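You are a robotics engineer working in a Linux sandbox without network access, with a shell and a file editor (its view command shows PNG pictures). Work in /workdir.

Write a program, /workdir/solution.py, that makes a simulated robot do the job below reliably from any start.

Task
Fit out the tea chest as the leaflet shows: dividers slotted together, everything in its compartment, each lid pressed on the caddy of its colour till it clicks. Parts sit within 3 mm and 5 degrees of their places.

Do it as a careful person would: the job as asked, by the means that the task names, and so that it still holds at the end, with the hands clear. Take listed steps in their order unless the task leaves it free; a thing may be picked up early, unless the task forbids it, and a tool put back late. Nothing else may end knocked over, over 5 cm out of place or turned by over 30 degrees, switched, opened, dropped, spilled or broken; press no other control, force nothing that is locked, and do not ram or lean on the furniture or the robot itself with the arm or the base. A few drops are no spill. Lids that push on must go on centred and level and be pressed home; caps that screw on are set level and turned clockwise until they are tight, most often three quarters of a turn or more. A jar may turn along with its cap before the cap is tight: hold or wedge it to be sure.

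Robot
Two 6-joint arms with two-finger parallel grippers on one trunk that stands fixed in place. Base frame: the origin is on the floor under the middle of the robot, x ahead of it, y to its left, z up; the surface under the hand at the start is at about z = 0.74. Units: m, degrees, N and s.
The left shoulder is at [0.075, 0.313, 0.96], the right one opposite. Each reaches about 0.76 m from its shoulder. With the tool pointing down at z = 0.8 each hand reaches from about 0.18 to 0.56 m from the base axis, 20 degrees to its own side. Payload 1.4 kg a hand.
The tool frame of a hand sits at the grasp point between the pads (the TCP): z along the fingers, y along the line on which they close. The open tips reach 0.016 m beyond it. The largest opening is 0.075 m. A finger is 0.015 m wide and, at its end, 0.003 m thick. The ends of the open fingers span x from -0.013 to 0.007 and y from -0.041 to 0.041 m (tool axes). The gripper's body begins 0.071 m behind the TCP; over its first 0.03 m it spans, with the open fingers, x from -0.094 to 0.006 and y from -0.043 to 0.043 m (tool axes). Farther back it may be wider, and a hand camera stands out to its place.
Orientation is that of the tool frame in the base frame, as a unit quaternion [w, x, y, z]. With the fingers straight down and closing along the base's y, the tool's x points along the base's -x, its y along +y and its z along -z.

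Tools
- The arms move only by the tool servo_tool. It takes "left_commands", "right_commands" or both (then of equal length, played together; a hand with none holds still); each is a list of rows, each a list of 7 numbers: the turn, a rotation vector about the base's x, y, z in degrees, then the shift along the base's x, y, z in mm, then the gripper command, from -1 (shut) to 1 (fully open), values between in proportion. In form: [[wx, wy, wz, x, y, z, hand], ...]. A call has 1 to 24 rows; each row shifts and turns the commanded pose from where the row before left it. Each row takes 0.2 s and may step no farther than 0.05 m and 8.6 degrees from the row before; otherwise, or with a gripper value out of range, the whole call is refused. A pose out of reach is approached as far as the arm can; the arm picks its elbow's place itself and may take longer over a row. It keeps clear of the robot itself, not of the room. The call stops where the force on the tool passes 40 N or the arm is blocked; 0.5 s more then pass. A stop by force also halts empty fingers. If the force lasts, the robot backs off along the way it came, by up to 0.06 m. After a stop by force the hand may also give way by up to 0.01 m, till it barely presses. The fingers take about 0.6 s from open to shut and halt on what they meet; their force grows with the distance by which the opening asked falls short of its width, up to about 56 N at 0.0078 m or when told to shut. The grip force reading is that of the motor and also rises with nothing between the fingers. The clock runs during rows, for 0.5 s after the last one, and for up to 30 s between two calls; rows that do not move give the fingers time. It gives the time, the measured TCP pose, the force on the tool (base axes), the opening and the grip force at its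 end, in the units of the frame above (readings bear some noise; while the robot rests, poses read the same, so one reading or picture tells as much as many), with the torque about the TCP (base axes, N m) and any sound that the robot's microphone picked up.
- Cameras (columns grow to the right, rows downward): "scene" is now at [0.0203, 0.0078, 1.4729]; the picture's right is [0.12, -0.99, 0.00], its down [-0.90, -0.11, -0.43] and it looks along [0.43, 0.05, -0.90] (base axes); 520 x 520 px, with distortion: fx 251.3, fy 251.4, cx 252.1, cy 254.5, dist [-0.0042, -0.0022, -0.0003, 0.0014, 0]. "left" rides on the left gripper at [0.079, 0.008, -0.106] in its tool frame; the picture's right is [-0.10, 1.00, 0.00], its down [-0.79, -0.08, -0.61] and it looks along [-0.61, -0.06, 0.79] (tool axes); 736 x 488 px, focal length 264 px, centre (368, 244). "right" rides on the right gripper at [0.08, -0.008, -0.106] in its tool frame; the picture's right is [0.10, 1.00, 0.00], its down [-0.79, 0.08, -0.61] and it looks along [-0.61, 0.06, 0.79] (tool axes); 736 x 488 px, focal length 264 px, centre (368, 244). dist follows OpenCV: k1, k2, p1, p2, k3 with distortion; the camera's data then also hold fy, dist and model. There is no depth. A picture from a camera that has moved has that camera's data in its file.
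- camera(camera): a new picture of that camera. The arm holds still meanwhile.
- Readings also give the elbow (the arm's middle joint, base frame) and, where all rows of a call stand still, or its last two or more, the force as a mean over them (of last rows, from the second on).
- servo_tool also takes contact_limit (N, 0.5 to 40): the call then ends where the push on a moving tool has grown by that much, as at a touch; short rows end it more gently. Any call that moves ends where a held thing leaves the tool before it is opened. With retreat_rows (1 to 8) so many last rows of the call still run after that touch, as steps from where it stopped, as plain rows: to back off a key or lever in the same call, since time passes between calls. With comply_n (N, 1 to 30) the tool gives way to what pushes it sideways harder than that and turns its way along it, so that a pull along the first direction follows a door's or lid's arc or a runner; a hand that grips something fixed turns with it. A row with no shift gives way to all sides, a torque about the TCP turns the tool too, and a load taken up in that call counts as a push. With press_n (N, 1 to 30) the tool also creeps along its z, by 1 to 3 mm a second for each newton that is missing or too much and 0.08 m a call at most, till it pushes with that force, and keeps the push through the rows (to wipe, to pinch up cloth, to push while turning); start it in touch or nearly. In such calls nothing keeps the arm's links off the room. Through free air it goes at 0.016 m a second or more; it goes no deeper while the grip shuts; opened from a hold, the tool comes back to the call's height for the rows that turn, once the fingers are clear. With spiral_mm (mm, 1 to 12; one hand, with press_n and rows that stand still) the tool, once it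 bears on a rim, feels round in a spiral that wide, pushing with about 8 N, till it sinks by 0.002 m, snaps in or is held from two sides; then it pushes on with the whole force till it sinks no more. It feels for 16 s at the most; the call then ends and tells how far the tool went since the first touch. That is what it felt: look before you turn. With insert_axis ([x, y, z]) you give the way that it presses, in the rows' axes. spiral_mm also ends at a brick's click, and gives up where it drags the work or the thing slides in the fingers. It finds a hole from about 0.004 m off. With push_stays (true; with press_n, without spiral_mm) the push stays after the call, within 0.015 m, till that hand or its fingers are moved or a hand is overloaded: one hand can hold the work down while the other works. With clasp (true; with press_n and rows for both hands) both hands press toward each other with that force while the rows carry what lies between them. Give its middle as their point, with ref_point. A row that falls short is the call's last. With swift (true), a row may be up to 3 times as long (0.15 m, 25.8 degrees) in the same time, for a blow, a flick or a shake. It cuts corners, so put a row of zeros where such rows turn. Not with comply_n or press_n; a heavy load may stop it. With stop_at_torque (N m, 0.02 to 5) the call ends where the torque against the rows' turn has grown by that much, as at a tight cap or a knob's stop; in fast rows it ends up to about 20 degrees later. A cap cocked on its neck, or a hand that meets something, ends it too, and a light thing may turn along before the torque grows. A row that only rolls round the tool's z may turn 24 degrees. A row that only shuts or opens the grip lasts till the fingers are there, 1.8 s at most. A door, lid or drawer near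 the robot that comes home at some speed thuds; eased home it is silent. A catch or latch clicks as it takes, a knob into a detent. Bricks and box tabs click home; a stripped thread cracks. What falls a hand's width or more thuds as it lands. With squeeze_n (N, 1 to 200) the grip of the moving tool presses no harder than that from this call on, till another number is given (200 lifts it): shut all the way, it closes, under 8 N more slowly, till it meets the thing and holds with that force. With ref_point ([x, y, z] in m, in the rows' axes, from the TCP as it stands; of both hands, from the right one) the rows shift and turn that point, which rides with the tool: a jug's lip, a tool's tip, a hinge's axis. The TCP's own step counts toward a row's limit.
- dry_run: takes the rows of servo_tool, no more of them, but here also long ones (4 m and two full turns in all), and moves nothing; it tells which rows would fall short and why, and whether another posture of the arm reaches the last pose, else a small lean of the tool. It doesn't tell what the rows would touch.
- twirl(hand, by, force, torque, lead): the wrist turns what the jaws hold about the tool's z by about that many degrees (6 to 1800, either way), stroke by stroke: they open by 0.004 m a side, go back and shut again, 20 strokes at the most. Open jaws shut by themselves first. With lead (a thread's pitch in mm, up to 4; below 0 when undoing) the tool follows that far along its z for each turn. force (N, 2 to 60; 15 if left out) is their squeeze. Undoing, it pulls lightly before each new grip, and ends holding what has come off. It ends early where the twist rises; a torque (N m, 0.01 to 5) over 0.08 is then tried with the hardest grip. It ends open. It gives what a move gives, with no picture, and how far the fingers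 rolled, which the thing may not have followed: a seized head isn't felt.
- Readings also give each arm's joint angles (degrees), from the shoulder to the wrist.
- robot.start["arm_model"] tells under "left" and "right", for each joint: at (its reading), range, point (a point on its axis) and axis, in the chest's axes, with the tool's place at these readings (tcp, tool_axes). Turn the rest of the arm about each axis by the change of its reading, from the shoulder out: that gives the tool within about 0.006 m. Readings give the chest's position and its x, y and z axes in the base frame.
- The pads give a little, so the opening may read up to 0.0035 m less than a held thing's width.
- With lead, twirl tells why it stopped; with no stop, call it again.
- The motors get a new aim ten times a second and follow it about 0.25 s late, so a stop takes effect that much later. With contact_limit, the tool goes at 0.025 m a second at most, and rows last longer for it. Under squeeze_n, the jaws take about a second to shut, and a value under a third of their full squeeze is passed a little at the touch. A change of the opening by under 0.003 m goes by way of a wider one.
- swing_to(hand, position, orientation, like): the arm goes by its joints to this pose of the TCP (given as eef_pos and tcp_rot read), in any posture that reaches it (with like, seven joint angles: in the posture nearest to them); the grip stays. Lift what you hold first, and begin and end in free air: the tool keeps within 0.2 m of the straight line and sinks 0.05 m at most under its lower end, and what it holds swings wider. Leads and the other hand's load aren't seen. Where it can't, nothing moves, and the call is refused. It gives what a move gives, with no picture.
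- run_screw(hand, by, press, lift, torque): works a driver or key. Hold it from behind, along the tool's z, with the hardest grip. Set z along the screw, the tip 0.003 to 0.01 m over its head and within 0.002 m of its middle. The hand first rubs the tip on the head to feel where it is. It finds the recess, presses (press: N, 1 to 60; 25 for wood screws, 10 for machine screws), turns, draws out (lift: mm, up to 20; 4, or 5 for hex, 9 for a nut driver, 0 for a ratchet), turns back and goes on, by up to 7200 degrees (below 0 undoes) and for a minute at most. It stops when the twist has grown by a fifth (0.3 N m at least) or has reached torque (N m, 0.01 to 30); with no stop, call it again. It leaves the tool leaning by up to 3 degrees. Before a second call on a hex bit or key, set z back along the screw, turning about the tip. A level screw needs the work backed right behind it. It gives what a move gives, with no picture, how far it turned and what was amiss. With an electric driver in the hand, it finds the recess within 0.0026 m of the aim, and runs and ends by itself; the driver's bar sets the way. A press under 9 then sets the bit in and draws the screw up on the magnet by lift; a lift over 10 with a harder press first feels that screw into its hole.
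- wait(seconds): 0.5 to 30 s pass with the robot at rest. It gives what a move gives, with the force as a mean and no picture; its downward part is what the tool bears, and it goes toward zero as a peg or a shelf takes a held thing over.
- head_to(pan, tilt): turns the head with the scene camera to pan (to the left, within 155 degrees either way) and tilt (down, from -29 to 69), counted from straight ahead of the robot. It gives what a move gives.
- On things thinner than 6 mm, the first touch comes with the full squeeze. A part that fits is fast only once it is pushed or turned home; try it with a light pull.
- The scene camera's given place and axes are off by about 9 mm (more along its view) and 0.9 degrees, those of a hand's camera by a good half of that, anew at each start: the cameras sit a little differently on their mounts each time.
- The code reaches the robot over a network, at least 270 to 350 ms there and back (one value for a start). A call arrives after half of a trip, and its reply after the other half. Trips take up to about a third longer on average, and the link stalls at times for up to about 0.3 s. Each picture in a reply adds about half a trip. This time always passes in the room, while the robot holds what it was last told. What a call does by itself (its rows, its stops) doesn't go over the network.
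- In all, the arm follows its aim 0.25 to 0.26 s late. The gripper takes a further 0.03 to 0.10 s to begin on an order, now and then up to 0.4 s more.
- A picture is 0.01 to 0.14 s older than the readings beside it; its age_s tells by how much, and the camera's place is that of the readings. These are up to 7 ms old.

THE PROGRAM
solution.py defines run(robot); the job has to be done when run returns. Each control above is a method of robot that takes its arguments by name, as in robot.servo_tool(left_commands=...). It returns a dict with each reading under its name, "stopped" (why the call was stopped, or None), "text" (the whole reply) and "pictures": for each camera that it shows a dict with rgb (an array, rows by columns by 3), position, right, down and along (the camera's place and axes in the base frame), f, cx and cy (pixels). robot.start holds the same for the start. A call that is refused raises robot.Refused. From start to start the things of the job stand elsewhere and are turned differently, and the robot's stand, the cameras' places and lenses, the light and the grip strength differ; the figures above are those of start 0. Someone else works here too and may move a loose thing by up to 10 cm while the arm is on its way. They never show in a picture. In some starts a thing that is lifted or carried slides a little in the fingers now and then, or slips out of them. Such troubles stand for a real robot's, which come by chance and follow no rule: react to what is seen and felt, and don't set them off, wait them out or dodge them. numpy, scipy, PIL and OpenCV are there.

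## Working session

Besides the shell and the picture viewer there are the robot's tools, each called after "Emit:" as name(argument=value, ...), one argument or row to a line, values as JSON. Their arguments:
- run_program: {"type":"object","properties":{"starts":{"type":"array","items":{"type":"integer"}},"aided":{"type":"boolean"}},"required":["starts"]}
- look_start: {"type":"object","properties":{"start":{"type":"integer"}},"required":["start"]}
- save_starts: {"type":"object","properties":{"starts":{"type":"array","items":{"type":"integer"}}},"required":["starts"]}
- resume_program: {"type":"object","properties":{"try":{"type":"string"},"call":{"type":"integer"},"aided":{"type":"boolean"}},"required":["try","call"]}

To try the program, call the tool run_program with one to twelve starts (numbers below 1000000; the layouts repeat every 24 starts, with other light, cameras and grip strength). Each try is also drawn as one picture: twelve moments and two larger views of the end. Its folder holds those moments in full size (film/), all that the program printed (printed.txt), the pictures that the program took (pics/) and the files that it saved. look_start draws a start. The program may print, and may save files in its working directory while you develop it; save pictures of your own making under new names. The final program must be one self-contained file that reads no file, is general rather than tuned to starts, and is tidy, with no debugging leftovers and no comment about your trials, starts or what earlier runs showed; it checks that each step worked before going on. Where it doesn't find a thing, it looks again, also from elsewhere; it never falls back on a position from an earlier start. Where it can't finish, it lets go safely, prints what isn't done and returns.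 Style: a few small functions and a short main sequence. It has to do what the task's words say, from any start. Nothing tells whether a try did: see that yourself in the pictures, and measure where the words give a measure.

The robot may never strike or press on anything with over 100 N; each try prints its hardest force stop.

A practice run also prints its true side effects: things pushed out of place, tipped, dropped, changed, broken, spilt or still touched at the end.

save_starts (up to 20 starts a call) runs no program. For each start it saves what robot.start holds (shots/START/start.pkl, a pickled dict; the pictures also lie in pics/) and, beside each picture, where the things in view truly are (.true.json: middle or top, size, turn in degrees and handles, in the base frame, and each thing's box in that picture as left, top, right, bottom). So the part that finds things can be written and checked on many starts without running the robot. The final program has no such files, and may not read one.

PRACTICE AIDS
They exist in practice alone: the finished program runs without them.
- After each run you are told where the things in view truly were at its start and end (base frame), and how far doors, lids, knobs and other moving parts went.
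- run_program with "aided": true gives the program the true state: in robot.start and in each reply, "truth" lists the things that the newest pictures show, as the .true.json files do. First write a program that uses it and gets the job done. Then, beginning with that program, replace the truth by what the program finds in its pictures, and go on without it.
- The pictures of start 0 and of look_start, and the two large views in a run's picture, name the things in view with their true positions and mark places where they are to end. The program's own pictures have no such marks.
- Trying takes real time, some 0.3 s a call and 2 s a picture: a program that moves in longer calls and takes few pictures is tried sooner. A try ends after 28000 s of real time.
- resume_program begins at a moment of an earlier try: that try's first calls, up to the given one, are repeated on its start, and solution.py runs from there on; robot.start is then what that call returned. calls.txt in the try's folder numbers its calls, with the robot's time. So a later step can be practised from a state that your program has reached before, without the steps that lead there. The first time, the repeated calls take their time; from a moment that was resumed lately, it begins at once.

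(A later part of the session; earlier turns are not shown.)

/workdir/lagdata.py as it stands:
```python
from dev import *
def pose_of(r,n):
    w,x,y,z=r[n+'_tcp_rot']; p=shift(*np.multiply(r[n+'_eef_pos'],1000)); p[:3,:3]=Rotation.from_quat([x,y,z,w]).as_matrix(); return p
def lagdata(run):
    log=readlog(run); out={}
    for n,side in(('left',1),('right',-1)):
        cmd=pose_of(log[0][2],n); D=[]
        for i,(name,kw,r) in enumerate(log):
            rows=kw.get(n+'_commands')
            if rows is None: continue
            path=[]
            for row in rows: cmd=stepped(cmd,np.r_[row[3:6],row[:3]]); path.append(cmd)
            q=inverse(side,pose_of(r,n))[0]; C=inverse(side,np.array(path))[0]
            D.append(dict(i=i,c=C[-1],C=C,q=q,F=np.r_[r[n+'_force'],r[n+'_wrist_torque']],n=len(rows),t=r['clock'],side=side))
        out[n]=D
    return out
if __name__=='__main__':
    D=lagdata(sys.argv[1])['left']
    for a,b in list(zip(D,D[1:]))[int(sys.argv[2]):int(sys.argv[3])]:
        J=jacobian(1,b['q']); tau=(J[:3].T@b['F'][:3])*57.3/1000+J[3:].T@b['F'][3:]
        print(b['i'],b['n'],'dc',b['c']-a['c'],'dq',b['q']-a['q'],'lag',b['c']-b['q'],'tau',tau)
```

```bash
cd /workdir && cat src/h_bench.py src/i_skills.py
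```

```text
# ---------------------------------------------------------------- the bench

FLOOR, DEPTH, LID_SEAT = 8., 37.7, 50.
IN_PLANE = np.array([1, 0, 1, 0, 1, 0])
TEAS = ("green", "yellow", "red", "blue", "purple")
ROW = (112, 56, 0, -56, -112)
# The leaflet, in its order: what goes where in the chest.
LEAFLET = (
    [("long divider", "wood", shift(z=FLOOR) @ turn(Z, 90))]
    + [("short divider", "wood", shift(0, y, FLOOR)) for y in (-84, -28, 28, 84)]
    + [("caddy", tea, shift(28, y, FLOOR)) for tea, y in zip(TEAS, ROW)]
    + [("lid", tea, shift(28, y, FLOOR + LID_SEAT)) for tea, y in zip(TEAS, ROW)]
    + [("carton", "pink", shift(-28, 0, FLOOR))]
    + [("jar", colour, shift(-28, y, FLOOR))
       for colour, y in (("amber", -112), ("white", -56), ("white", 56), ("amber", 112))])


class Slot:
    """A place in the chest, and the part that has been put there."""

    def __init__(self, kind, colour, place):
        self.kind, self.colour, self.place, self.part = kind, colour, place, None
        self.tolerance, self.steps_left, self.blocked = 2., 26, False

    def __str__(self):
        return f"{self.colour} {self.kind} at y = {self.place[Y, 3]:.0f} mm"

    def suits(self, part):
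        return (part.kind, part.colour) == (self.kind, self.colour)

    def filled(self):
        return self.part is not None and self.part.stowed

    def miss(self, chest):
        """How far the part is off its place, in mm; a degree counts as 0.6 mm."""
        off = inv(chest.pose @ self.place) @ self.part.pose
        heading = 0 if self.part.round else abs((heading_of(off) + 45) % 90 - 45)
        return max(norm(place_of(off)), .6 * lean_of(off), .6 * heading)

    def done(self, chest):
        """Whether the part sits well enough. A caddy is centred when it gets its lid."""
        return self.filled() and self.miss(chest) < min(self.tolerance, 2.8) + 3 * (self.kind == "caddy")


class Bench:
    """The arms, and what is known of the table: the chest, the parts, and their slots."""

    def __init__(self, robot):
        self.arms = [Arm(robot, "left", 1), Arm(robot, "right", -1)]
        self.slots = [Slot(*entry) for entry in LEAFLET]
        self.parts = [Thing(kind, colour) for kind, colour, _ in LEAFLET]
        self.robot, self.chest, self.bounds, self.chest_lost = robot, None, None, False

    def get_to_know(self):
        """Calibrates the arms, and finds the chest, the table's edges and the parts."""
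        for arm in self.arms:
            arm.park()
        self.chest = find_chest(self.robot)
        views = survey(self.arms, self.chest, table_spots(self.chest), calibrate(self.arms, self.chest))
        self.bounds = table_bounds(views, self.chest)
        detect(views, [self.chest] + self.parts, self.parts, table_floor(self.bounds))
        LOG('bounds', self.bounds - place_of(self.chest.pose), 'missing', [str(part) for part in self.parts if part.pose is None])

    def clear_view(self):
        for arm in self.arms:
            arm.rise()
            if not arm.load:
                arm.set_grip(FULL_OPENING)
            arm.park()

    def search(self, thing):
        """Looks for a thing around where it was last seen, or else for all loose ones anew."""
        spots, floors = table_spots(self.chest), table_floor(self.bounds)
        wanted = [part for part in self.parts if part.pose is None]
        if thing.searches > 1 or thing.last_seen is not None and self.over_chest(thing.last_seen):
            floors = np.vstack([floors, chest_floors(self.chest)])
        if thing.last_seen is not None and thing.searches % 2 == 0:
            spots = spots[norm((spots - thing.last_seen)[:, :2]) < 140]
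            floors = floors[norm((floors - thing.last_seen)[:, :2]) < 220]
        else:
            wanted = [part for part in self.parts if not part.stowed]
        thing.searches += 1
        self.clear_view()
        views = survey(self.arms, self.chest, spots)
        for part in wanted:
            part.pose = None
        detect(views, [self.chest] + self.parts, wanted, floors)
        LOG('search', thing, None if thing.pose is None else untwist(thing.pose))
        if thing.pose is None:
            raise Setback(f"the {thing} is not to be seen")

    def search_chest(self):
        self.clear_view()
        self.set_chest(find_chest(self.robot).pose)
        self.chest_lost = False

    def other(self, arm):
        return self.arms[arm is self.arms[0]]

    def part(self, kind, colour):
        return next(part for part in self.parts if (part.kind, part.colour) == (kind, colour))

    def seat_for(self, part, *preferred):
        """The pose in the chest that the part is bound for."""
        slots = [*preferred, *sorted(self.slots, key=Slot.filled)]
        return self.chest.pose @ next(slot.place for slot in slots if slot.suits(part))

    def assign(self, slot, part):
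        for other in self.slots:
            if other.part is part:
                other.part = None
        slot.part = part

    def ready(self, slot):
        """Whether the earlier steps that the slot builds on are done."""
        return all(other.filled() for other in self.slots[:self.slots.index(slot)]
                   if "divider" in other.kind or slot.kind == "lid" and other.colour == slot.colour)

    def join(self, slot, arm):
        """Notes that the lid in the arm's fingers and its caddy are one thing from now on."""
        lid, caddy, lower = slot.part, self.part("caddy", slot.colour), shift(z=-LID_SEAT)
        closed = Thing("closed caddy", slot.colour, lid.pose @ lower)
        arm.load, arm.grasp, arm.goes_left = (closed, arm.load[1] @ lower), arm.tool, 2
        slot.kind, slot.place, slot.part = closed.kind, slot.place @ lower, closed
        self.parts = [part for part in self.parts if part not in (lid, caddy)] + [closed]
        self.slots = [other for other in self.slots if other.part is not caddy]

    def loose_parts(self, *but):
        return [part for part in self.parts if part.pose is not None and not part.stowed and part not in but]

    def solids(self, *but):
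        return solids_of([self.chest] + self.parts, but)

    def screens(self, view, *but):
        """All that may hide something from a hand's camera, the other hand included."""
        other = self.other(view.arm)
        return self.solids(*but) + hand_solids(other.tool, other.opening)

    def over_chest(self, point):
        return (abs(apply(inv(self.chest.pose), point))[:2] < self.chest.size[:2] / 2).all()

    def gap_at(self, pose):
        """By how much the fingers may open wider than a thing at the pose."""
        return RELEASE_GAP if self.over_chest(place_of(pose)) else PICK_GAP

    def set_chest(self, pose):
        for part in self.parts:
            if part.stowed:
                part.pose = pose @ inv(self.chest.pose) @ part.pose
        self.chest.pose = pose

    def dividers(self):
        return [part for part in self.parts if part.stowed and "divider" in part.kind]

    def chest_edges(self, eye):
        """The edges of the chest, and the far top edges of the dividers in it."""
        edges = self.chest.edges(eye)
        for part in self.dividers():
            seat = inv(self.chest.pose) @ part.pose
            away = -np.sign(apply(inv(seat), eye)[Y])
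            ends = apply(seat, np.array([(x * part.size[X], 2 * away, part.size[Z]) for x in (-.47, .47)]))
            edges += line(*ends, seat[:3, Y] * away, part.colour)
        return edges

    def chest_in(self, view):
        """The chest's pose as the picture shows it."""
        start = shift(*self.chest.pose[:2, 3], TABLE) @ turn(Z, heading_of(self.chest.pose))
        screens = self.screens(view, self.chest, *self.dividers())
        for slack in (4, 12, 30):
            fit = Fit(view, self.chest_edges, start, start, (slack, slack, 2.5, .6, .6, slack / 4), screens)
            LOG('  chest', view.arm.name, fit.offset, 'q', fit.quality, 'shown', fit.shown, norm(fit.spread.T))
            SHOW(view, fit, 'chest')
            if fit.quality > .6:
                return fit.pose
        self.chest_lost = True
        raise Setback("the chest is not where it was")

    def look_at_chest(self, arm):
        view = arm.look()
        self.set_chest(self.chest_in(view))
        return view

    def standing(self, view, part):
        """Fits a part that stands on the chest's floor."""
        seat = inv(self.chest.pose) @ part.pose
        start = self.chest.pose @ shift(*seat[:2, 3], FLOOR) @ turn(Z, heading_of(seat))
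        fit = Fit(view, part.edges, start, start, (2.5, 2.5, .3, .1, .1, 3), self.screens(view, part))
        LOG('  standing', part, untwist(inv(self.chest.pose) @ fit.pose), 'q', fit.support, fit.tint, 'shown', fit.shown)
        SHOW(view, fit, str(part))
        return fit

    def check(self, view, part):
        """Takes from a picture where a part stands in the chest. Tells whether it shows."""
        fit = self.standing(view, part)
        if fit.found():
            part.pose = fit.pose
        TRUTH('stowed', self, part)
        return fit.found()

    def measure_standing(self, arm):
        """Takes from a picture how the load sits in the fingers while it stands in the chest."""
        thing = arm.load[0]
        self.check(self.look_at_chest(arm), thing)
        arm.load = thing, inv(arm.tool) @ thing.pose

    def review(self):
        """Looks from several sides at where the parts stand in the chest."""
        sightings = {part: [] for part in self.parts if part.stowed and part not in self.dividers()}
        self.clear_view()
        for view in survey(self.arms, self.chest, self.chest.corners()):
            self.set_chest(self.chest_in(view))
            for part, seen in sightings.items():
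                fit = self.standing(view, part)
                if fit.found():
                    seen.append((untwist(inv(part.pose) @ fit.pose), (fit.shown * fit.support) ** 2))
        for part, seen in sightings.items():
            if seen:
                offsets, weights = zip(*seen)
                part.pose = part.pose @ twist(np.average(offsets, 0, weights))
                TRUTH('review', self, part)
            else:
                part.lose("is not in its compartment")

    def sight(self, arm, thing, slack, height):
        """Takes a thing's pose from a new picture."""
        view = self.look_at_chest(arm) if self.over_chest(place_of(thing.pose)) else arm.look()
        if thing.stowed:
            self.check(view, thing)
            return
        fit = refit(view, thing, thing.pose, slack, self.screens(view, thing), height)
        LOG('  sight', thing, step_between(thing.pose, fit.pose), 'q', fit.support, fit.tint, 'shown', fit.shown, norm(fit.spread.T))
        SHOW(view, fit, str(thing))
        if not fit.found():
            raise thing.lose("is not where it was")
        thing.pose = fit.pose

    def measure(self, arm, watcher=None):
        """Takes from pictures where the chest is, and how the arm's load sits in its fingers.

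        A watcher's side view adds how the load has slid and turned between the pads.
        """
        view, thing = self.look_at_chest(arm), arm.load[0]
        start, pinch = arm.tool @ twist(untwist(arm.load[1]) * IN_PLANE), arm.tool @ shift(z=PINCH)
        if watcher:
            side = watcher.look()
            side.pose = self.chest.pose @ inv(self.chest_in(side)) @ side.pose
        for spread in ((3, .7, 3, .6, 4, .6), (8, 1, 8, 1, 12, 1)):
            fit = Fit(view.uncovered(), thing.edges, start, pinch, spread,
                      self.screens(view, thing) + hand_solids(arm.tool, arm.opening))
            LOG('  load', thing, fit.offset, 'q', fit.support, fit.tint, 'shown', fit.shown, norm(fit.spread.T))
            SHOW(view, fit, 'load')
            if watcher:
                fit = Fit(side, thing.edges, fit.pose if fit.found() else start, pinch,
                          spread * IN_PLANE + .01, self.screens(side, thing))
                LOG('  side', thing, fit.offset, 'q', fit.support, fit.tint, 'shown', fit.shown, norm(fit.spread.T))
                SHOW(side, fit, 'load')
            if fit.found():
                thing.pose, arm.load = fit.pose, (thing, inv(arm.tool) @ fit.pose)
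                TRUTH('held', self, thing)
                return view
        raise Setback(f"the {thing} is not to be seen in the fingers")


# ---------------------------------------------------------------- taking and placing

def take(bench, arm, plan):
    """Looks at the thing from above and from close by, and grips it."""
    thing = plan.thing
    arm.set_grip(FULL_OPENING)
    arm.travel(arm.raised(plan.taking(arm)[2], CRUISE))
    bench.sight(arm, thing, 8, 4)
    cost, way, grasp = plan.taking(arm)
    LOG('take', thing, arm.name, cost, 'tilt', 180 - lean_of(grasp), 180 - lean_of(way), 'at', untwist(thing.pose))
    if np.isinf(cost):
        raise Setback(f"the {arm.name} hand cannot get at the {thing}")
    thing.pose = grasp @ inv(way)
    arm.tried.append(grasp)
    width = thing.size[pinched_axis(thing.pose, grasp)]
    opening = width + bench.gap_at(thing.pose)
    tips = apply(grasp, finger_sections(opening)[:, 0].reshape(-1, 3))[:, Z].min()
    above = shift(z=2 * thing.middle()[Z, 3] - thing.bottom(thing.pose) + 9 - tips)
    arm.set_grip(opening)
    if norm(step_between(arm.tool, grasp)[3:]) > 15:
        arm.travel(above @ grasp)
    else:
        arm.slide(above @ grasp)
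    bench.sight(arm, thing, 3, 2)
    grasp = thing.pose @ way
    arm.settle(above @ grasp, bench.gap_at(thing.pose) / 7, 5)
    arm.slide(grasp, 8)
    arm.settle(grasp, 1.5, 3)
    if norm(place_of(grasp) - place_of(arm.tool)) > 6:
        raise Setback(f"the fingers do not get round the {thing}")
    arm.grip_now(0)
    LOG('gripped', thing, arm.opening, step_between(grasp, arm.tool))
    if not width * .93 - 1.8 < arm.opening < width + 2.5:
        arm.grip_now(opening)
        raise thing.lose("was missed")
    thing.stowed, thing.taken_at = False, thing.pose
    arm.grasp, arm.goes_left = arm.tool, 4 if "divider" in thing.kind else 2
    arm.load = thing, twist(untwist(inv(arm.tool) @ grasp) * IN_PLANE) @ inv(way)


def let_go(bench, arm, stowed=False):
    """Opens the fingers as far as there is room, and draws the hand up."""
    thing, arm.load = arm.load[0], None
    thing.stowed = stowed
    arm.grip_now(thing.size[pinched_axis(thing.pose, arm.tool)] + bench.gap_at(thing.pose))
    arm.rise()


def put_down(bench, arm, pose):
    """Puts the load on the table."""
    thing = arm.load[0]
    for _ in range(3):
        arm.travel(arm.holding(shift(z=25) @ pose))
        arm.settle(arm.holding(shift(z=23) @ pose), .6 if "divider" in thing.kind else 3)
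        arm.lean(arm.holding(shift(z=-2.5) @ pose), 5)
        if thing.bottom(thing.pose) < thing.bottom(pose) + 6:
            break
    let_go(bench, arm)
    thing.pose = shift(*(place_of(thing.pose) - place_of(pose))[:2]) @ pose


def rake_in(arm, start, lid):
    """Sweeps the load round the far side of a lid, which draws the lid nearer."""
    outward = unit((place_of(lid.pose) - shoulder(arm.side)) * [1, 1, 0])
    push = unit((place_of(lid.pose) - place_of(start)) * [1, 1, 0])
    arm.travel(arm.holding(shift(z=22) @ start))
    arm.settle(arm.holding(shift(z=20) @ start), 2)
    arm.slide(arm.holding(start), 8)
    arm.settle(arm.holding(start), 2, 3)
    arm.slide(arm.holding(shift(*48 * push + 8 * outward) @ start), 5)
    lid.pose = shift(*38 * push) @ lid.pose


class Placing:
    """An arm bringing its load to its seat in the chest."""

    def __init__(self, bench, arm, slot, pose):
        """Of the turns that the load may have in its place, the seat has that of the pose."""
        self.bench, self.arm, self.slot = bench, arm, slot
        bench.assign(slot, arm.load[0])
        heading = heading_of(inv(bench.chest.pose @ slot.place) @ pose)
        self.heading = heading if slot.part.round else 90 * round(heading / 90)

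    @property
    def thing(self):
        return self.slot.part

    @property
    def seat(self):
        return self.bench.chest.pose @ self.slot.place @ turn(Z, self.heading)

    def at(self, offset):
        """The tool pose at which the load is off its seat by the offset."""
        return self.arm.holding(self.seat @ offset)

    def over(self, height):
        return self.at(shift(z=height))

    def offset(self):
        return inv(self.seat) @ self.thing.pose

    def heights(self):
        """How high both ends of the load's foot are over the seat."""
        return apply(self.offset(), np.outer((-.5, .5), (self.thing.size[X], 0, 0)))[:, Z]

    def approach(self):
        """Carries the load over its seat, and looks at both. Gives the picture."""
        self.arm.travel(self.arm.raised(self.over(0), CRUISE))
        view = self.bench.measure(self.arm)
        lowest = self.over(RELEASE_HEIGHT * self.thing.tall)
        if np.isinf(tool_costs(self.bench, self.arm, self.thing, self.seat, lowest[None], 1)[0]):
            raise Setback(f"the {self.thing} has shifted in the fingers")
        return view

    def watcher(self):
        """Brings the other hand's camera to where it sees the load from the side, and the chest."""
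        watcher, holder = self.bench.other(self.arm), hand_solids(self.arm.tool, self.arm.opening)
        points = np.vstack([self.thing.corners(), self.bench.chest.corners()])
        tools = vantages(watcher, self.bench.chest)
        eyes = place_of(tools @ watcher.mount)
        rays = apply(inv(self.thing.middle(self.seat @ shift(z=DEPTH))), eyes)
        merits = 400 * in_sight(watcher, tools, points).mean(1) - norm(rays) + 250 * np.minimum(abs(unit(rays)[:, Y]), .7)
        merits -= 1e3 * (distances(apply(tools, hand_points(FULL_OPENING)[::2]), holder + self.thing.solids()).min(1) < 60)
        merits -= 100 * watcher.staleness(tools)
        for joints in (self.arm.joints, self.arm.joints_for(self.over(0))[0]):
            merits -= 200 * ramp(arm_gap(watcher.side, watcher.joints_for(tools)[0], joints), ARM_GAP + 5, ARM_GAP - 30)
        best = np.argsort(-merits)[:40]
        watcher.tried.append(tools[max(best, key=lambda k: merits[k] - 400 * hidden(eyes[k], points, holder).mean())])
        watcher.set_grip(FULL_OPENING)
        watcher.travel(watcher.tried[-1])
        return watcher

    def enter(self, watcher):
        """Lines a divider up over its grooves and dips it, aiming a little aside if it is caught."""
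        outward = unit(apply(inv(self.seat), shoulder(self.arm.side))[:2] * -1)
        aim = first = outward * [-.8, 0]
        for _ in range(8):
            self.arm.slide(self.at(shift(*aim, DEPTH + 8)), 8)
            self.bench.measure(self.arm, watcher)
            LOG('hover', untwist(self.offset()), self.heights() - DEPTH)
            self.arm.settle(self.at(shift(*aim, DEPTH + 6)), .5, 9)
            LOG('aimed', untwist(inv(shift(*aim)) @ self.offset()), aim[0], aim[1], aim[1])
            self.arm.lean(self.at(shift(*aim, DEPTH - 14)), 7)
            self.bench.measure(self.arm, watcher)
            LOG('entered', untwist(self.offset()), self.heights() - DEPTH)
            if self.heights().max() < DEPTH - 6:
                return
            aim = np.clip(aim - .3 * self.offset()[:2, 3].clip(-2, 2), first - 1.2, first + 1.2)
        raise Setback(f"the {self.thing} does not find its grooves")

    def slot_in(self):
        """Enters a divider in its grooves, pushes it home, and looks at it once it is let go."""
        bench, arm, watcher = self.bench, self.arm, self.watcher()
        self.enter(watcher)
        for _ in range(3):
            arm.lean(self.over(-3), 3)
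            bench.measure(arm, watcher)
            LOG('down', untwist(self.offset()), self.heights())
            if not 3 < self.heights().max() < DEPTH - 6:
                break
        if self.heights().max() > 6:
            raise Setback(f"the {self.thing} does not go down")
        let_go(bench, arm)
        view = bench.look_at_chest(watcher)
        fit = Fit(view, self.thing.edges, self.seat, self.thing.middle(self.seat), (.5, .1, 3, .1, 2, .1),
                  bench.screens(view, self.thing))
        SHOW(view, fit, 'seated')
        self.thing.pose = fit.pose
        LOG('seated', untwist(self.offset()), self.heights(), fit.quality, fit.shown)
        if not fit.found():
            raise self.thing.lose("is not in its grooves")
        if self.heights().max() > 2.5:
            raise Setback(f"the {self.thing} has not gone home")
        self.thing.pose, self.thing.stowed = self.seat, True

    def lower_in(self):
        """Lowers a caddy, a jar or the carton into its compartment."""
        self.arm.slide(self.over(DEPTH + 7))
        self.bench.measure(self.arm)
        self.arm.settle(self.over(DEPTH + 4))
        self.arm.lean(self.over(DEPTH - 20), 4)
        if self.heights().mean() > DEPTH - 11:
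            raise Setback(f"the {self.thing} has caught on an edge")

    def press_on(self, view):
        """Sets a lid on its caddy, and presses it till it clicks."""
        bench, arm, caddy = self.bench, self.arm, self.bench.part("caddy", self.thing.colour)

        def on_caddy(height):
            return self.at(shift(*place_of(inv(self.seat) @ caddy.pose)[:2], height))

        bench.check(view, caddy)
        arm.slide(on_caddy(18))
        bench.measure(arm)
        arm.settle(on_caddy(14), .5)
        TRUTH('over', bench, self.thing)
        arm.clicked = False
        with contextlib.suppress(Setback):
            arm.lean(on_caddy(1), 2)
            LOG('on caddy', untwist(self.offset()))
            TRUTH('on', bench, self.thing)
            for force in (6, 12, 17, 22):
                on_rim = force > 6 and self.heights().mean() > 4.5
                if not (arm.clicked or on_rim):
                    arm.press(force)
                    LOG('pressed', untwist(self.offset()))
        if not (arm.clicked and arm.load):
            raise Setback(f"the {self.thing} has not clicked")
        bench.join(self.slot, arm)
        arm.press(2)
        bench.measure_standing(arm)

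    def set_down(self):
        """Centres the load just over its seat, lets it go, and looks where it has come to rest."""
        bench, arm, aim = self.bench, self.arm, self.arm.allowances[self.thing.kind]
        arm.slide(self.at(shift(*aim, RELEASE_HEIGHT + 1)), 8)
        if self.heights().mean() < 18:
            with contextlib.suppress(Setback):
                bench.look_at_chest(arm)
                arm.settle(self.at(shift(*aim, RELEASE_HEIGHT)), .5)
        LOG('release', arm.load and untwist(self.offset()), aim)
        if not arm.load or self.heights().mean() > 8:
            raise Setback(f"the {self.thing} has not come down to its seat")
        let_go(bench, arm, stowed=True)
        released = self.offset()[:2, 3]
        self.thing.pose = self.seat @ shift(*released)
        if bench.check(bench.look_at_chest(arm), self.thing):
            arm.allowances[self.thing.kind] = np.clip(aim + .25 * (released - self.offset()[:2, 3] - aim), -2, 2)
        else:
            bench.review()
```

```bash
cd /workdir && cat src/z_main.py src/g_plan.py
```

```text
# ---------------------------------------------------------------- the job

def easiest(bench, goals):
    """The cost, the arm and the plan that bring one of the things to its goal most easily."""
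    plans = [Plan(bench, thing, goal) for thing, goal in goals.items()]
    options = [(plan.taking(arm)[0], arm, plan) for plan in plans for arm in bench.arms]
    LOG('PLAN', [(str(plan.thing), arm.name, round(float(cost), 1)) for cost, arm, plan in options])
    return min(options, key=lambda option: option[0], default=(np.inf, None, None))


def helpers(bench, thing, cost):
    """Things to move first if one is hard to get at, with their goals: rakes for a far lid, then neighbours."""
    loose = bench.loose_parts(thing)
    arm = min(bench.arms, key=lambda arm: norm(shoulder(arm.side) - place_of(thing.pose)))
    if thing.kind == "lid" and cost > RISKY_COST and norm((shoulder(arm.side) - place_of(thing.pose))[:2]) > FAR_OFF:
        yield {part: rake_start(bench, arm, part, thing) for part in loose if part.kind in ("jar", "caddy")}
    gaps = {part: distances(place_of(part.middle()), thing.solids()) for part in loose if "divider" not in part.kind}
    for part in sorted(gaps, key=gaps.get):
        if np.isinf(cost) and gaps[part] < 140:
            yield {part: bench.seat_for(part)}


def choose(bench, slot):
    """The arm and the plan for the slot's part, or for a helper if that is hard to get at."""
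    parts = [slot.part] if slot.filled() else [part for part in bench.parts if slot.suits(part) and not part.stowed]
    for part in parts:
        if part.pose is None and part.searches < (5 if all(twin.pose is None for twin in parts) else 2):
            bench.search(part)
    parts = [part for part in parts if part.pose is not None]
    direct = easiest(bench, {part: bench.seat_for(part, slot) for part in parts})
    detours = helpers(bench, parts[0], direct[0]) if parts and not slot.filled() else []
    for cost, arm, plan in itertools.chain((easiest(bench, goals) for goals in detours), [direct]):
        if np.isfinite(cost):
            return arm, plan
    slot.blocked = not parts or parts[0].searches > 1 or slot.filled()
    if not slot.blocked:
        parts[0].pose = None
    raise Setback(f"no {slot.colour} {slot.kind} is within reach")


def stow(bench, arm, slot, pose):
    """Brings the arm's load from above into its slot."""
    placing = Placing(bench, arm, slot, pose)
    view = placing.approach()
    if "divider" in slot.kind:
        return placing.slot_in()
    placing.press_on(view) if slot.kind == "lid" else placing.lower_in()
    placing.set_down()


def amend(bench, arm, slot):
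    """Centres a part that stands in its compartment, and that the arm has gripped there."""
    placing = Placing(bench, arm, slot, arm.load[0].pose)
    slot.tolerance += .1
    bench.measure_standing(arm)
    placing.set_down()


def advance(bench, slot):
    """Brings the slot's part one step on: nearer, to a stop on the table, into the chest, or to rights."""
    for arm in bench.arms:
        arm.rise()
    if bench.chest_lost:
        bench.search_chest()
    arm, amending = next((arm for arm in bench.arms if arm.load), None), slot.filled()
    arm, plan = (arm, Plan(bench, arm.load[0], bench.seat_for(arm.load[0], slot))) if arm else choose(bench, slot)
    bench.other(arm).park()
    if not arm.load:
        take(bench, arm, plan)
    if amending:
        return amend(bench, arm, slot)
    raking = not bench.over_chest(place_of(plan.poses[0]))
    pose, final = plan.destination(arm, arm.goes_left > 0 and (raking or slot.suits(plan.thing)))
    LOG('destination', final, untwist(pose), 'tilt', 180 - lean_of(arm.holding(pose)), 'margin', arm.joints_for(arm.holding(pose))[1])
    arm.goes_left -= 1
    if not final:
        put_down(bench, arm, pose)
    elif raking:
        rake_in(arm, pose, bench.part("lid", slot.colour))
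    else:
        stow(bench, arm, slot, pose)


def attempt(step, *arguments):
    """Takes a step, and tells whether it went through."""
    try:
        step(*arguments)
    except Setback as setback:
        LOG('SETBACK', setback)
        print(f"Setback: {setback}.")
        return False
    return True


def fill(bench, slot):
    """Works on a slot till its part sits well, or it is time to give up. Tells whether it does."""
    slot.blocked = False
    for arm in bench.arms:
        arm.tried = []
    for _ in range(min(10, slot.steps_left)):
        slot.steps_left -= 1
        attempt(advance, bench, slot)
        if slot.done(bench.chest) or slot.blocked or not bench.ready(slot):
            break
    LOG('DONE' if slot.done(bench.chest) else 'FAILED', slot, 26 - slot.steps_left, slot.filled() and slot.miss(bench.chest))
    return slot.done(bench.chest)


def withdraw(bench):
    """Puts down what a hand still holds, and takes the hands away."""
    for arm in sorted(bench.arms, key=lambda arm: arm.load is not None):
        if arm.load:
            pose, _ = Plan(bench, arm.load[0], bench.seat_for(arm.load[0])).destination(arm, False)
            put_down(bench, arm, pose)
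        arm.rise()
        arm.park()


def persist(step, *arguments):
    return any(attempt(step, *arguments) for _ in range(3))


def fill_all(bench):
    """Fills the slots in the leaflet's order. One that fails has its turn again after the next success."""
    failed = []
    while waiting := [slot for slot in bench.slots
                      if slot not in failed and bench.ready(slot) and not slot.done(bench.chest)]:
        failed = [] if fill(bench, waiting[0]) else failed + waiting[:1]
        if failed and not persist(withdraw, bench):
            return


def fit_out(bench):
    """Fills the slots, looks the whole over, and mends what is amiss."""
    for _ in range(5):
        fill_all(bench)
        if any(arm.load for arm in bench.arms):
            return
        persist(bench.review)
        for slot in bench.slots:
            slot.tolerance = max(slot.tolerance, 2.3)
        if all(slot.done(bench.chest) or slot.blocked or not (slot.steps_left and bench.ready(slot))
               for slot in bench.slots):
            return


def run(robot):
    bench = Bench(robot)
    if persist(bench.get_to_know):
        fit_out(bench)
    persist(withdraw, bench)
    for slot in bench.slots:
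        if not slot.done(bench.chest):
            print(f"Not done: the {slot}.")


# ---------------------------------------------------------------- planning grips

# How far beyond the TCP the middle of a thing is held, and what speaks against holding it farther out.
PINCH, SHALLOW_PINCHES = 8., {13: 5, 19: 11, 22: 16}
# For each kind: the height of the fingertips over its foot, and the places along it to grip.
GRIPS = {"long divider": (22, (0, -56, -112)), "short divider": (22, (-29,)), "carton": (42, (0,)),
         "caddy": (41, (0,)), "closed caddy": (51, (0,)), "jar": (43, (0,)), "lid": (2.5, (0,))}
PICK_GAP, RELEASE_GAP, RAKE_GAP = 18., 7., 7.
RELEASE_HEIGHT = 3.
RELAY_COST, RISKY_COST = 8., 36.
BODY_FRONT, ARM_GAP, FAR_OFF = 170., 180., 670.


def ways_to_hold(thing):
    """Tool poses in the thing's frame, and what speaks against each.

    A thing is held by its top, and by the very fingertips if it is far off.
    One that has toppled is held by its sides, or by its ends if there is no room beside it.
    """
    def by_top(tilts, pinch, height, along=0):
        attitudes = pointing(0, tilts) @ shift(z=-pinch)
        tips = apply(attitudes, finger_sections(0)[0, 0])[..., Z].min(1)
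        return shift(x=along, z=height - tips) @ attitudes

    height, places = GRIPS[thing.kind]
    tilts = np.arange(-40, 71, 5)
    # Tilted backward, the hand's camera looks straight down on the load, which hides how it leans.
    blindness = 6 * ramp(tilts, -5, -20) * ("divider" not in thing.kind)
    groups = [(by_top(tilts, PINCH, height, along), rank + blindness) for rank, along in enumerate(places)]
    if "divider" not in thing.kind:
        tilts, farthest = (np.arange(48, 57), 19) if thing.kind == "lid" else (np.arange(58, 75, 2), 22)
        groups += [(by_top(tilts, pinch, thing.size[Z] - 8), cost)
                   for pinch, cost in SHALLOW_PINCHES.items() if pinch <= farthest]
    if "divider" not in thing.kind and thing.toppled:
        groups += [(shift(z=thing.size[Z] * .58) @ pointing(0, np.arange(-175, 180, 10)) @ shift(z=-PINCH - 3), 0)]
    if thing.tall and thing.toppled:
        across = shift(z=thing.size[Z] / 2) @ turn(X, np.array([90, -90])) @ shift(z=thing.size[Y] / 2 + 2)
        groups += [(across @ pointing(0, tilt), 2) for tilt in ([0] if thing.round else [0, 20, 40])]
    return (np.concatenate([ways for ways, _ in groups]),
            np.concatenate([np.broadcast_to(costs, len(ways)) for ways, costs in groups]))


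def pinched_axis(pose, tools):
    """Along which of its axes the fingers would close on a thing at the pose."""
    return np.where(abs(tools[..., :3, Y] @ pose[:3, Z]) > .7, Z, Y)


def spun(thing, pose):
    """The poses in which the thing looks the same; of a round one, the first has a level y."""
    if not thing.round:
        return pose @ turn(Z, np.arange(0, 360, 90 if thing.size[X] == thing.size[Y] else 180))
    level = np.degrees(np.arctan2(pose[Z, Y], pose[Z, X]))
    return pose @ turn(Z, level + np.arange(0, 360, 10))


def tool_costs(bench, arm, thing, pose, tools, leeway=0):
    """How awkward each tool pose is for holding the thing at the pose.

    The cost is endless where the arm does not reach or the hand would touch something.
    """
    hands = np.array([hand_points(width + bench.gap_at(pose)) for width in thing.size])
    clearance = 5 * ramp(hands[Y, :, Z], -15, -70) - leeway
    low, high = (BODY_FRONT, bench.bounds[0, Y] - 150, min(thing.bottom(pose), TABLE + 10)), bench.bounds[1]
    costs = np.full(tools.shape[:-2], np.inf)
    joints, margins = arm.joints_for(tools)
    usable = (margins > -leeway) & (apply(tools, hands[Y, ::5])[..., Z].min(-1) > low[Z] - leeway)
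    usable[usable] = arm_gap(arm.side, joints[usable], PARKED) > ARM_GAP - 5 * leeway
    if usable.any():
        points = apply(tools[usable], hands[pinched_axis(pose, tools[usable])])
        near = [solid for solid in bench.solids(thing) if distances(place_of(pose), [solid]) < 260]
        x, y, z = np.moveaxis(points, -1, 0)
        room = np.minimum.reduce([high[X] - x, x - low[X], high[Y] - y, y - low[Y], 3 * (z - low[Z])])
        room[z < CRUISE] = np.minimum(room[z < CRUISE], distances(points[z < CRUISE], near))
        room = (room - clearance).min(-1)
        margins = np.minimum(margins[usable], arm.joints_for(shift(z=45) @ tools[usable])[1]).clip(-2)
        costs[usable] = (np.where(room > 0, 8 * np.exp(-room / 2.5), np.inf) + 8 * np.exp(-margins / 5)
                         + ((180 - lean_of(tools[usable])) / 40) ** 2 + abs(joints[usable][:, 5]) / 300
                         + 1.5 * arm.staleness(tools[usable]))
    return costs


def grip_costs(bench, arm, thing, pose, ways):
    """For each way to hold the thing at the pose: the best tool pose, and its cost."""
    tools = spun(thing, pose) @ ways[:, None]
    costs = tool_costs(bench, arm, thing, pose, tools)
    return tools[np.arange(len(ways)), costs.argmin(1)], costs.min(1)


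def stops_for(bench, thing):
    """Poses in which the thing may be put down: on the strip in front of the chest, or in its rack."""
    if "divider" in thing.kind:
        return [] if thing.taken_at is None else [thing.taken_at]
    spots = apply(bench.chest.pose, np.transpose(grid((-135, -175), (0, -65, 65, -130, 130), [20])))
    spots = spots[(distances(spots, bench.solids(thing)) > 45) & (spots[:, X] > bench.bounds[0, X] + 40)]
    places = [(spot, rest) for spot in spots for rest in rests(thing, False)]
    if thing.toppled:
        places += [(spot, rest) for spot in spots[:3] for rest in rests(thing, True)[:12]]
    return [shift(*spot[:2], TABLE + height) @ attitude @ shift(z=-thing.size[Z] / 2)
            for spot, (attitude, height) in places]


def hazard(bench, thing, pose):
    """What speaks against a stop: the table's edge, and loose things near by, above all toppled ones."""
    place = place_of(thing.middle(pose))
    crowding = [(8 if part.toppled else 1.5) * ramp(distances(place, part.solids()), 110, 45)
                for part in bench.loose_parts(thing)]
    return 2.5 * ramp(place[X] - bench.bounds[0, X], 100, 50) + max(crowding, default=0)


def rake_start(bench, arm, rake, lid):
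    """Where a rake is to begin: beside the lid, and as far beyond it as the arm reaches."""
    x, y, _ = place_of(lid.pose) - shoulder(arm.side)
    angles = np.outer((45, 55, 62, 68, 73), (-1, 1)).ravel()
    starts = (shift(*lid.pose[:2, 3], lid.bottom(lid.pose) + 7)
              @ turn(Z, np.degrees(np.arctan2(y, x)) + angles) @ shift(x=RAKE_GAP + (lid.size[X] + rake.size[X]) / 2))
    ways, penalties = ways_to_hold(rake)
    costs = [min(grip_costs(bench, arm, rake, start, ways)[1] + penalties) for start in starts]
    return starts[np.argmin(costs + .6 * abs(angles))]


class Plan:
    """How a thing best gets to its goal: at once, or by way of stops on the table."""

    def __init__(self, bench, thing, goal):
        self.bench, self.thing = bench, thing
        self.ways, self.penalties = ways_to_hold(thing)
        self.poses = [goal] + stops_for(bench, thing)
        costs = np.array([[self.putting(arm, k, self.ways)[1] + self.penalties for arm in bench.arms]
                          for k in range(len(self.poses))])
        relay_costs = RELAY_COST + np.array([hazard(bench, thing, pose) for pose in self.poses[1:]])
        self.remaining = np.array([0] + [np.inf] * (len(costs) - 1))
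        for _ in range(4):
            self.onward = (costs + self.remaining[:, None, None]).min(0)
            self.remaining[1:] = relay_costs + (costs[1:] + self.onward).min((1, 2))

    def putting(self, arm, k, ways, height=0):
        tools, costs = grip_costs(self.bench, arm, self.thing, shift(z=height) @ self.poses[k], ways)
        if self.bench.over_chest(place_of(self.poses[k])):
            costs = 2 * costs + np.interp(180 - lean_of(tools), (30, 45, 55), (0, 7.5, 40), right=np.inf)
        return shift(z=-height) @ tools, costs

    def taking(self, arm):
        """What it costs to begin with this arm, the way to hold the thing, and the tool pose."""
        tools, costs = grip_costs(self.bench, arm, self.thing, self.thing.pose, self.ways)
        costs += self.penalties + self.onward[self.bench.arms.index(arm)]
        return costs.min(), self.ways[costs.argmin()], tools[costs.argmin()]

    def destination(self, arm, goal_allowed):
        """Where the arm had best put the thing as it now holds it, and whether that is the goal.

        If the hold suits no place, the hand goes back to where it took the thing.
        """
        hold, height = arm.load[1], RELEASE_HEIGHT * self.thing.tall
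        tools, costs = map(np.concatenate, zip(*(self.putting(arm, k, inv(hold)[None], height)
                                                 for k in range(len(self.poses)))))
        costs += np.minimum(self.remaining, 99)
        costs[0] += 0 if goal_allowed else np.inf
        if np.isinf(costs.min()):
            return arm.grasp @ hold, False
        arm.tried.append(tools[costs.argmin()])
        return arm.tried[-1] @ hold, costs.argmin() == 0
```

Emit:
run_program(
  starts=[140],
  aided=true,
)

```text
start 140: the program ran to its end; ended at 132 s after 83 calls; force stops 0; side effects: none; picture: runs/028_start140/film.png
truly, at the start (base frame, m): long divider middle [0.538, 0.196, 0.767], turned 0.0 degrees; short divider middle [0.458, 0.238, 0.767], turned 0.0 degrees; short divider middle [0.458, 0.288, 0.767], turned 0.0 degrees; short divider middle [0.458, 0.338, 0.767], turned 0.0 degrees; short divider middle [0.458, 0.388, 0.767], turned 0.0 degrees; green tea caddy middle [0.366, -0.355, 0.775], turned 164.0 degrees; yellow tea caddy middle [0.432, -0.453, 0.778], turned -78.0 degrees; red tea caddy middle [0.681, -0.431, 0.778], turned -150.0 degrees; blue tea caddy middle [0.76, -0.323, 0.77], turned -70.0 degrees; purple tea caddy middle [0.578, -0.289, 0.778], turned -90.0 degrees; honey jar middle [0.581, 0.274, 0.777], turned 89.0 degrees; creamer jar middle [0.771, 0.297, 0.769], turned -65.0 degrees; pink sugar carton middle [0.454, 0.484, 0.769], turned 4.0 degrees; creamer jar middle [0.63, 0.499, 0.769], turned -64.0 degrees; honey jar middle [0.732, 0.438, 0.769], turned -4.0 degrees; green caddy lid middle [0.567, -0.394, 0.756], turned -98.0 degrees
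truly, at the end (base frame, m): long divider middle [0.538, 0.196, 0.767], turned 0.0 degrees; short divider middle [0.458, 0.238, 0.767], turned 0.0 degrees; short divider middle [0.458, 0.288, 0.767], turned 0.0 degrees; short divider middle [0.458, 0.338, 0.767], turned 0.0 degrees; short divider middle [0.458, 0.388, 0.767], turned 0.0 degrees; green tea caddy middle [0.366, -0.355, 0.775], turned 164.0 degrees; yellow tea caddy middle [0.432, -0.453, 0.778], turned -78.0 degrees; red tea caddy middle [0.681, -0.431, 0.778], turned -150.0 degrees; blue tea caddy middle [0.76, -0.323, 0.77], turned -70.0 degrees; purple tea caddy middle [0.578, -0.289, 0.778], turned -90.0 degrees; honey jar middle [0.581, 0.274, 0.777], turned 89.0 degrees; creamer jar middle [0.771, 0.297, 0.769], turned -65.0 degrees; pink sugar carton middle [0.454, 0.484, 0.769], turned 4.0 degrees; creamer jar middle [0.63, 0.499, 0.769], turned -64.0 degrees; honey jar middle [0.732, 0.438, 0.769], turned -4.0 degrees; green caddy lid middle [0.567, -0.394, 0.756], turned -98.0 degrees
```

```bash
cd /workdir && grep -E "RES|TEXT|move|Trace" runs/028_start140/out.txt | cut -c1-170
```

```text
[1 p0 t3]   move right 11 miss [-0.76 -0.28 -0.23 -0.08  0.08 -0.04] F [1.2, -0.3, 1.4]
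[3 p0 t12] TEXT stopped in row 19 (right hand): the arm was blocked; the commanded pose is now the measured one
[3 p0 t12] TEXT the right arm fell short: stopped in row 19 (right hand): the arm was blocked; the commanded pose is now the measured one
[6 p3 t12] RES travel [ 2.96 -0.89  9.05] [array([ -0.3, -36.3]), array([-21.3,  43.7])]
[8 p3 t18]   move right 7 miss [ -8.08  -0.25 -14.9    0.22   2.59  -0.08] F [-10.7, 0.1, -0.4]
[11 p6 t18] RES slide [ 0.8  -0.18 -0.1 ] [array([ 0.1, -0.3]), array([ 0.1, -0.2])]
[15 p9 t22] RES lean [ 3.44 -0.89  7.01] [array([ 0.5, -1. ]), array([ 0.1, -0.2])]
[19 p12 t25] RES settle [ 1.84 -0.01  0.11] [array([0., 0.]), array([ 0., -0.])]
[21 p12 t36]   move right 17 miss [-1.48 -0.38 -6.83 -0.42  0.53 -0.2 ] F [1.5, -0.5, 0.5]
[23 p12 t46] TEXT stopped in row 21 (right hand): the arm was blocked; the commanded pose is now the measured one
[23 p12 t46] TEXT the right arm fell short: stopped in row 21 (right hand): the arm was blocked; the commanded pose is now the measured one
[26 p15 t46] RES travel [-4.19  0.34 -7.74] [array([ 0.1, -0.4]), array([ 0.3, -0. ])]
[28 p15 t51]   move right 7 miss [13.76 -1.58 38.92 -0.47 -5.18 -0.14] F [7.6, -0.5, 0.7]
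[28 p15 t51] TEXT the right arm did not get where it was sent
[31 p18 t51] RES slide [0.75 0.03 0.16] [array([-0.3,  0.3]), array([-0.1,  0.1])]
[35 p21 t55] RES lean [-1.53  0.02 -5.97] [array([-0.2,  0.2]), array([-0.1,  0.1])]
[39 p24 t58] RES settle [ 0.82  0.06 -6.94] [array([1.5, 3.3]), array([ 6.9, -6.8])]
[41 p24 t69]   move right 17 miss [-2.25 -0.19 -3.52  0.18  0.63 -0.38] F [1.4, 0.2, 0.3]
[44 p24 t78]   move right 4 miss [ -4.04   0.16 -20.43   0.2    2.46   0.04] F [11.4, -2.6, -1.0]
[47 p27 t78] RES travel [ 2.61 -0.49  2.51] [array([ 0.3, 32.8]), array([-3.6,  8.5])]
[49 p27 t83]   move right 5 miss [ 5.5  -0.77 30.02 -0.51 -3.45 -0.18] F [-16.9, 3.5, -3.1]
[49 p27 t83] TEXT the right arm did not get where it was sent
[52 p30 t83] RES slide [-0.91 -0.15 -2.97] [array([ -1.5, -64. ]), array([ -0.4, -38.5])]
[56 p33 t86] RES lean [0.08 0.32 6.69] [array([ 0.5, 71.1]), array([ 4.8, 38.5])]
[58 p33 t90] TEXT something holds the right hand up
[61 p36 t90] RES settle [ 3.34 -0.65  4.64] [array([ -0.7, -68.5]), array([  6.9, -10.6])]
[64 p36 t100]   move right 1 miss [-4.53  3.19 -7.29  0.6   1.33 -0.03] F [-1.5, 0.7, -3.7]
[67 p36 t111]   move right 19 miss [ 3.8  -1.19  6.99 -0.1  -1.05  0.24] F [6.7, 3.2, 1.1]
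[70 p39 t111] RES travel [0.05 0.36 0.24] [array([-0. ,  0.2]), array([-0. ,  0.1])]
[71 p39 t115]   move right 8 miss [-1.96 -2.66 -2.44 -0.36  0.37 -0.2 ] F [-1.0, 0.1, -2.2]
[74 p42 t115] RES slide [0.17 0.36 0.23] [array([-0.2, -1. ]), array([-0. , -0.1])]
[78 p45 t119] RES lean [2.2  0.99 3.3 ] [array([-0. ,  0.1]), array([-0. ,  0.1])]
[81 p48 t119] RES settle [ 0.02 -0.    0.03] [array([-0.1,  0.1]), array([-0.,  0.])]
[83 p48 t131]   move right 18 miss [ 2.31  1.33  2.15 -0.06 -0.62 -0.35] F [1.2, 0.6, 1.5]
```

```bash
cd /workdir && grep -nE "TEXT|SETBACK" runs/024_start127/out.txt | cut -c1-220; echo; grep -nE "TEXT|SETBACK" runs/024_start140/out.txt | cut -c1-200; cat lg.sh ov.sh
```

```text
546:[334 p109 t564] TEXT heard: snap
606:[375 p119 t630] TEXT stopped in row 5 (right hand): the force on the tool passed its limit at 40 N (the readings are from after the stop); the commanded pose is now the measured one
607:[375 p119 t630] SETBACK the right arm fell short: stopped in row 5 (right hand): the force on the tool passed its limit at 40 N (the readings are from after the stop); the commanded pose is now the measured one
642:[397 p123 t668] TEXT heard: snap
686:[422 p130 t704] TEXT heard: snap
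738:[454 p137 t752] TEXT heard: snap
787:[484 p144 t796] TEXT heard: snap
938:[594 p168 t960] SETBACK something holds the left hand up

474:[291 p95 t520] SETBACK the red caddy is not where it was
495:[308 p101 t560] SETBACK the right arm did not get where it was sent
555:[359 p110 t648] SETBACK the blue caddy is not where it was
574:[375 p116 t688] SETBACK the blue caddy is not where it was
594:[394 p123 t729] SETBACK the blue caddy is not where it was
617:[415 p131 t775] SETBACK the blue caddy is not where it was
646:[433 p138 t817] SETBACK the blue caddy is not where it was
697:[479 p150 t903] SETBACK something holds the right hand up
714:[491 p152 t921] SETBACK the blue caddy has caught on an edge
744:[513 p156 t959] SETBACK the blue caddy has caught on an edge
807:[554 p164 t1028] TEXT stopped in row 10 (right hand): the held thing left the tool; the commanded pose is now the measured one
808:[554 p164 t1028] SETBACK the blue caddy has slipped out
895:[619 p180 t1170] SETBACK the green lid is not where it was
952:[660 p190 t1255] TEXT heard: snap
1001:[689 p197 t1302] TEXT heard: snap
1046:[715 p204 t1345] TEXT heard: snap
1129:[770 p216 t1433] TEXT heard: snap
1175:[798 p223 t1474] TEXT heard: snap
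1334:[911 p251 t1650] SETBACK the white jar was missed
# lg.sh run from-call to-call
awk -v a=$2 -v b=$3 '{n=substr($1,2)+0} n>=a&&n<=b' runs/$1/out.txt | grep -v -e examine -e fingers -e ' survey ' -e nudge | sed -E "s/  +/ /g; s/\[ /[/g" | cut -c1-${W:-210}
# ov.sh run [from]: overview
grep -h -e SETBACK -e " take " -e destination -e FAILED -e DONE -e TEXT -e "search " -e gripped -e TEST -e CANNOT -e Error -e "line " runs/$1/out.txt | awk -v a=${2:-0} -v b=${3:-99999} '{n=substr($1,2)+0} (n>=a&&n<=b)||n==0' | sed -E 's/([0-9])\.[0-9]*/\1/g; s/  +/ /g; s/\[ /[/g; s/ p[0-9]+ t[0-9]+\]/]/' | cut -c1-${W:-130}
```

```bash
cd /workdir && grep -E "RES|TEXT|move|Trace" runs/026_start140/out.txt | cut -c1-190; ls runs/026_start140; cat ty.py dy.py; ls runs/026_start140/*.py runs/028_start140/*.py
```

```text
[1 p0 t3]   move right 11 miss [-0.76 -0.38 -0.83 -0.1   0.21  0.19] F [1.0, -0.5, 1.0]
[6 p3 t11] RES 0 [-0.98 -2.02 -3.86] [array([-0.1,  0.1]), array([-0.1,  0.1])] [ 0.92  1.27 -0.75]
[8 p3 t20]   move right 30 miss [-0.09 -2.06  1.35 -0.42 -0.49 -0.04] F [1.8, 0.1, 0.5]
[9 p3 t26] TEXT stopped in row 22 (right hand): the arm was blocked; the commanded pose is now the measured one
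[12 p6 t26] RES 1 [ 3.12 -0.51  5.53] [array([  0.3, -97.9]), array([ 0.9, 55.4])] [-3.12  0.51 -5.53]
[14 p6 t36]   move right 30 miss [ 2.62 -1.96 11.04 -0.42 -1.18 -0.01] F [0.9, 0.6, 0.9]
[15 p6 t42] TEXT stopped in row 24 (right hand): the arm was blocked; the commanded pose is now the measured one
[18 p9 t42] RES 0 [ 2.83 -0.27  5.44] [array([-0.7, -0.2]), array([0.9, 0.6])] [-2.83  0.27 -5.44]
[20 p9 t51]   move right 27 miss [-3.56 -0.27  0.09 -0.21  0.42 -0.01] F [0.4, -0.2, -0.5]
[21 p9 t57] TEXT stopped in row 22 (right hand): the arm was blocked; the commanded pose is now the measured one
[24 p12 t57] RES 1 [-2.15 -0.04 -7.65] [array([-0.5,  0.1]), array([-24.2,  20.6])] [2.15 0.04 7.65]
[27 p12 t68]   move right 32 miss [ 0.18 -0.99 14.47  0.23 -0.48  0.36] F [-1.4, 1.1, -4.9]
[28 p12 t74] TEXT stopped in row 24 (right hand): the arm was blocked; the commanded pose is now the measured one
[31 p15 t74] RES 0 [ 0.07 -0.16 -2.16] [array([-0.4, 11.6]), array([-0.2,  0.3])] [-0.07  0.16  2.16]
[33 p15 t82]   move right 25 miss [-6.49  2.09 -2.78  1.05  1.33  0.13] F [-2.0, 0.6, -5.1]
[37 p18 t87] RES 1 [-1.67  0.39 -1.69] [array([-0.7, 94.5]), array([ 0.7, 48.9])] [ 2.73 -3.54 -4.22]
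[39 p18 t96]   move right 27 miss [-1.26  1.92  5.18  0.3  -0.4  -0.44] F [-1.1, 1.8, -3.0]
[44 p21 t104] RES 0 [ 0.15 -0.13 -0.11] [array([-0.1,  0.1]), array([-0.,  0.])] [ 4.47 -2.48  4.43]
[46 p21 t114]   move right 30 miss [-1.18  1.33  1.37  0.14 -0.38  0.  ] F [1.0, 0.0, 0.7]
[50 p24 t119] RES 1 [ 0.3  -0.27 -0.12] [array([-0.1,  0. ]), array([-0.,  0.])] [ 1.15 -0.98 -3.12]
[52 p24 t129]   move right 31 miss [-0.97 -0.48  2.17 -0.3  -0.05 -0.17] F [1.6, 0.6, 1.5]
[56 p27 t134] RES 0 [ 0.18 -0.06 -0.18] [array([-0. , -0.1]), array([-0. , -0.1])] [1.39 2.27 0.31]
[57 p27 t140]   move right 18 miss [-1.28 -1.18  0.57 -0.89  0.07 -0.11] F [1.5, 0.3, 1.2]
[61 p30 t143] RES 1 [ 0.24 -0.07 -0.12] [array([-0.1, -0.1]), array([-0., -0.])] [0.34 0.7  0.36]
[62 p30 t149]   move right 18 miss [ 0.31 -1.66 -1.35 -0.41 -0.27 -0.17] F [0.7, -1.1, 0.9]
calls.txt
film
film.png
log.pkl
out.txt
pics
printed.txt
solution.py
from lagdata import *
def hand(run,n):
    log=readlog(run); side=1 if n=='left' else -1
    cmd=pose_of(log[0][2],n)
    for i,(name,kw,r) in enumerate(log):
        rows=kw.get(n+'_commands')
        if rows is None: continue
        S=[]
        for row in rows:
            cmd=stepped(cmd,np.r_[row[3:6],row[:3]]); S.append(inverse(side,cmd)[1])
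        c,s=inverse(side,cmd); q,s2=inverse(side,pose_of(r,n))
        yield i,c,s,min(S),q,s2,step_between(cmd,pose_of(r,n)),r
if __name__=='__main__':
  for i,c,s,ms,q,s2,d,r in hand(sys.argv[1],sys.argv[2]):
    if int(sys.argv[3])<=i<=int(sys.argv[4]): print(i,'cmd',c.round(1),'slack %.1f min %.1f'%(s,ms),'q',q.round(1),'%.1f'%s2,d.round(1))
import pickle,sys,numpy as np
np.set_printoptions(precision=1,suppress=True,linewidth=170)
f=open(f'runs/{sys.argv[1]}/log.pkl','rb'); h=sys.argv[2]; a,b=map(int,sys.argv[3:5])
for k in range(b+1):
    n,kw,r=pickle.load(f)
    if k<a: continue
    if n=='camera': print(k,n,np.array(r['pictures'][kw['camera']]['position'])*1000, r.get(h+'_eef_pos')); continue
    c=kw.get(h+'_commands')
    print(k,'t',r['clock'],len(c) if c else None,np.sum(c,0)[:6] if c else '',np.array(r[h+'_eef_pos'])*1000,np.array(r[h+'_joint angles']),r[h+'_force'])
runs/026_start140/solution.py
runs/028_start140/solution.py
```

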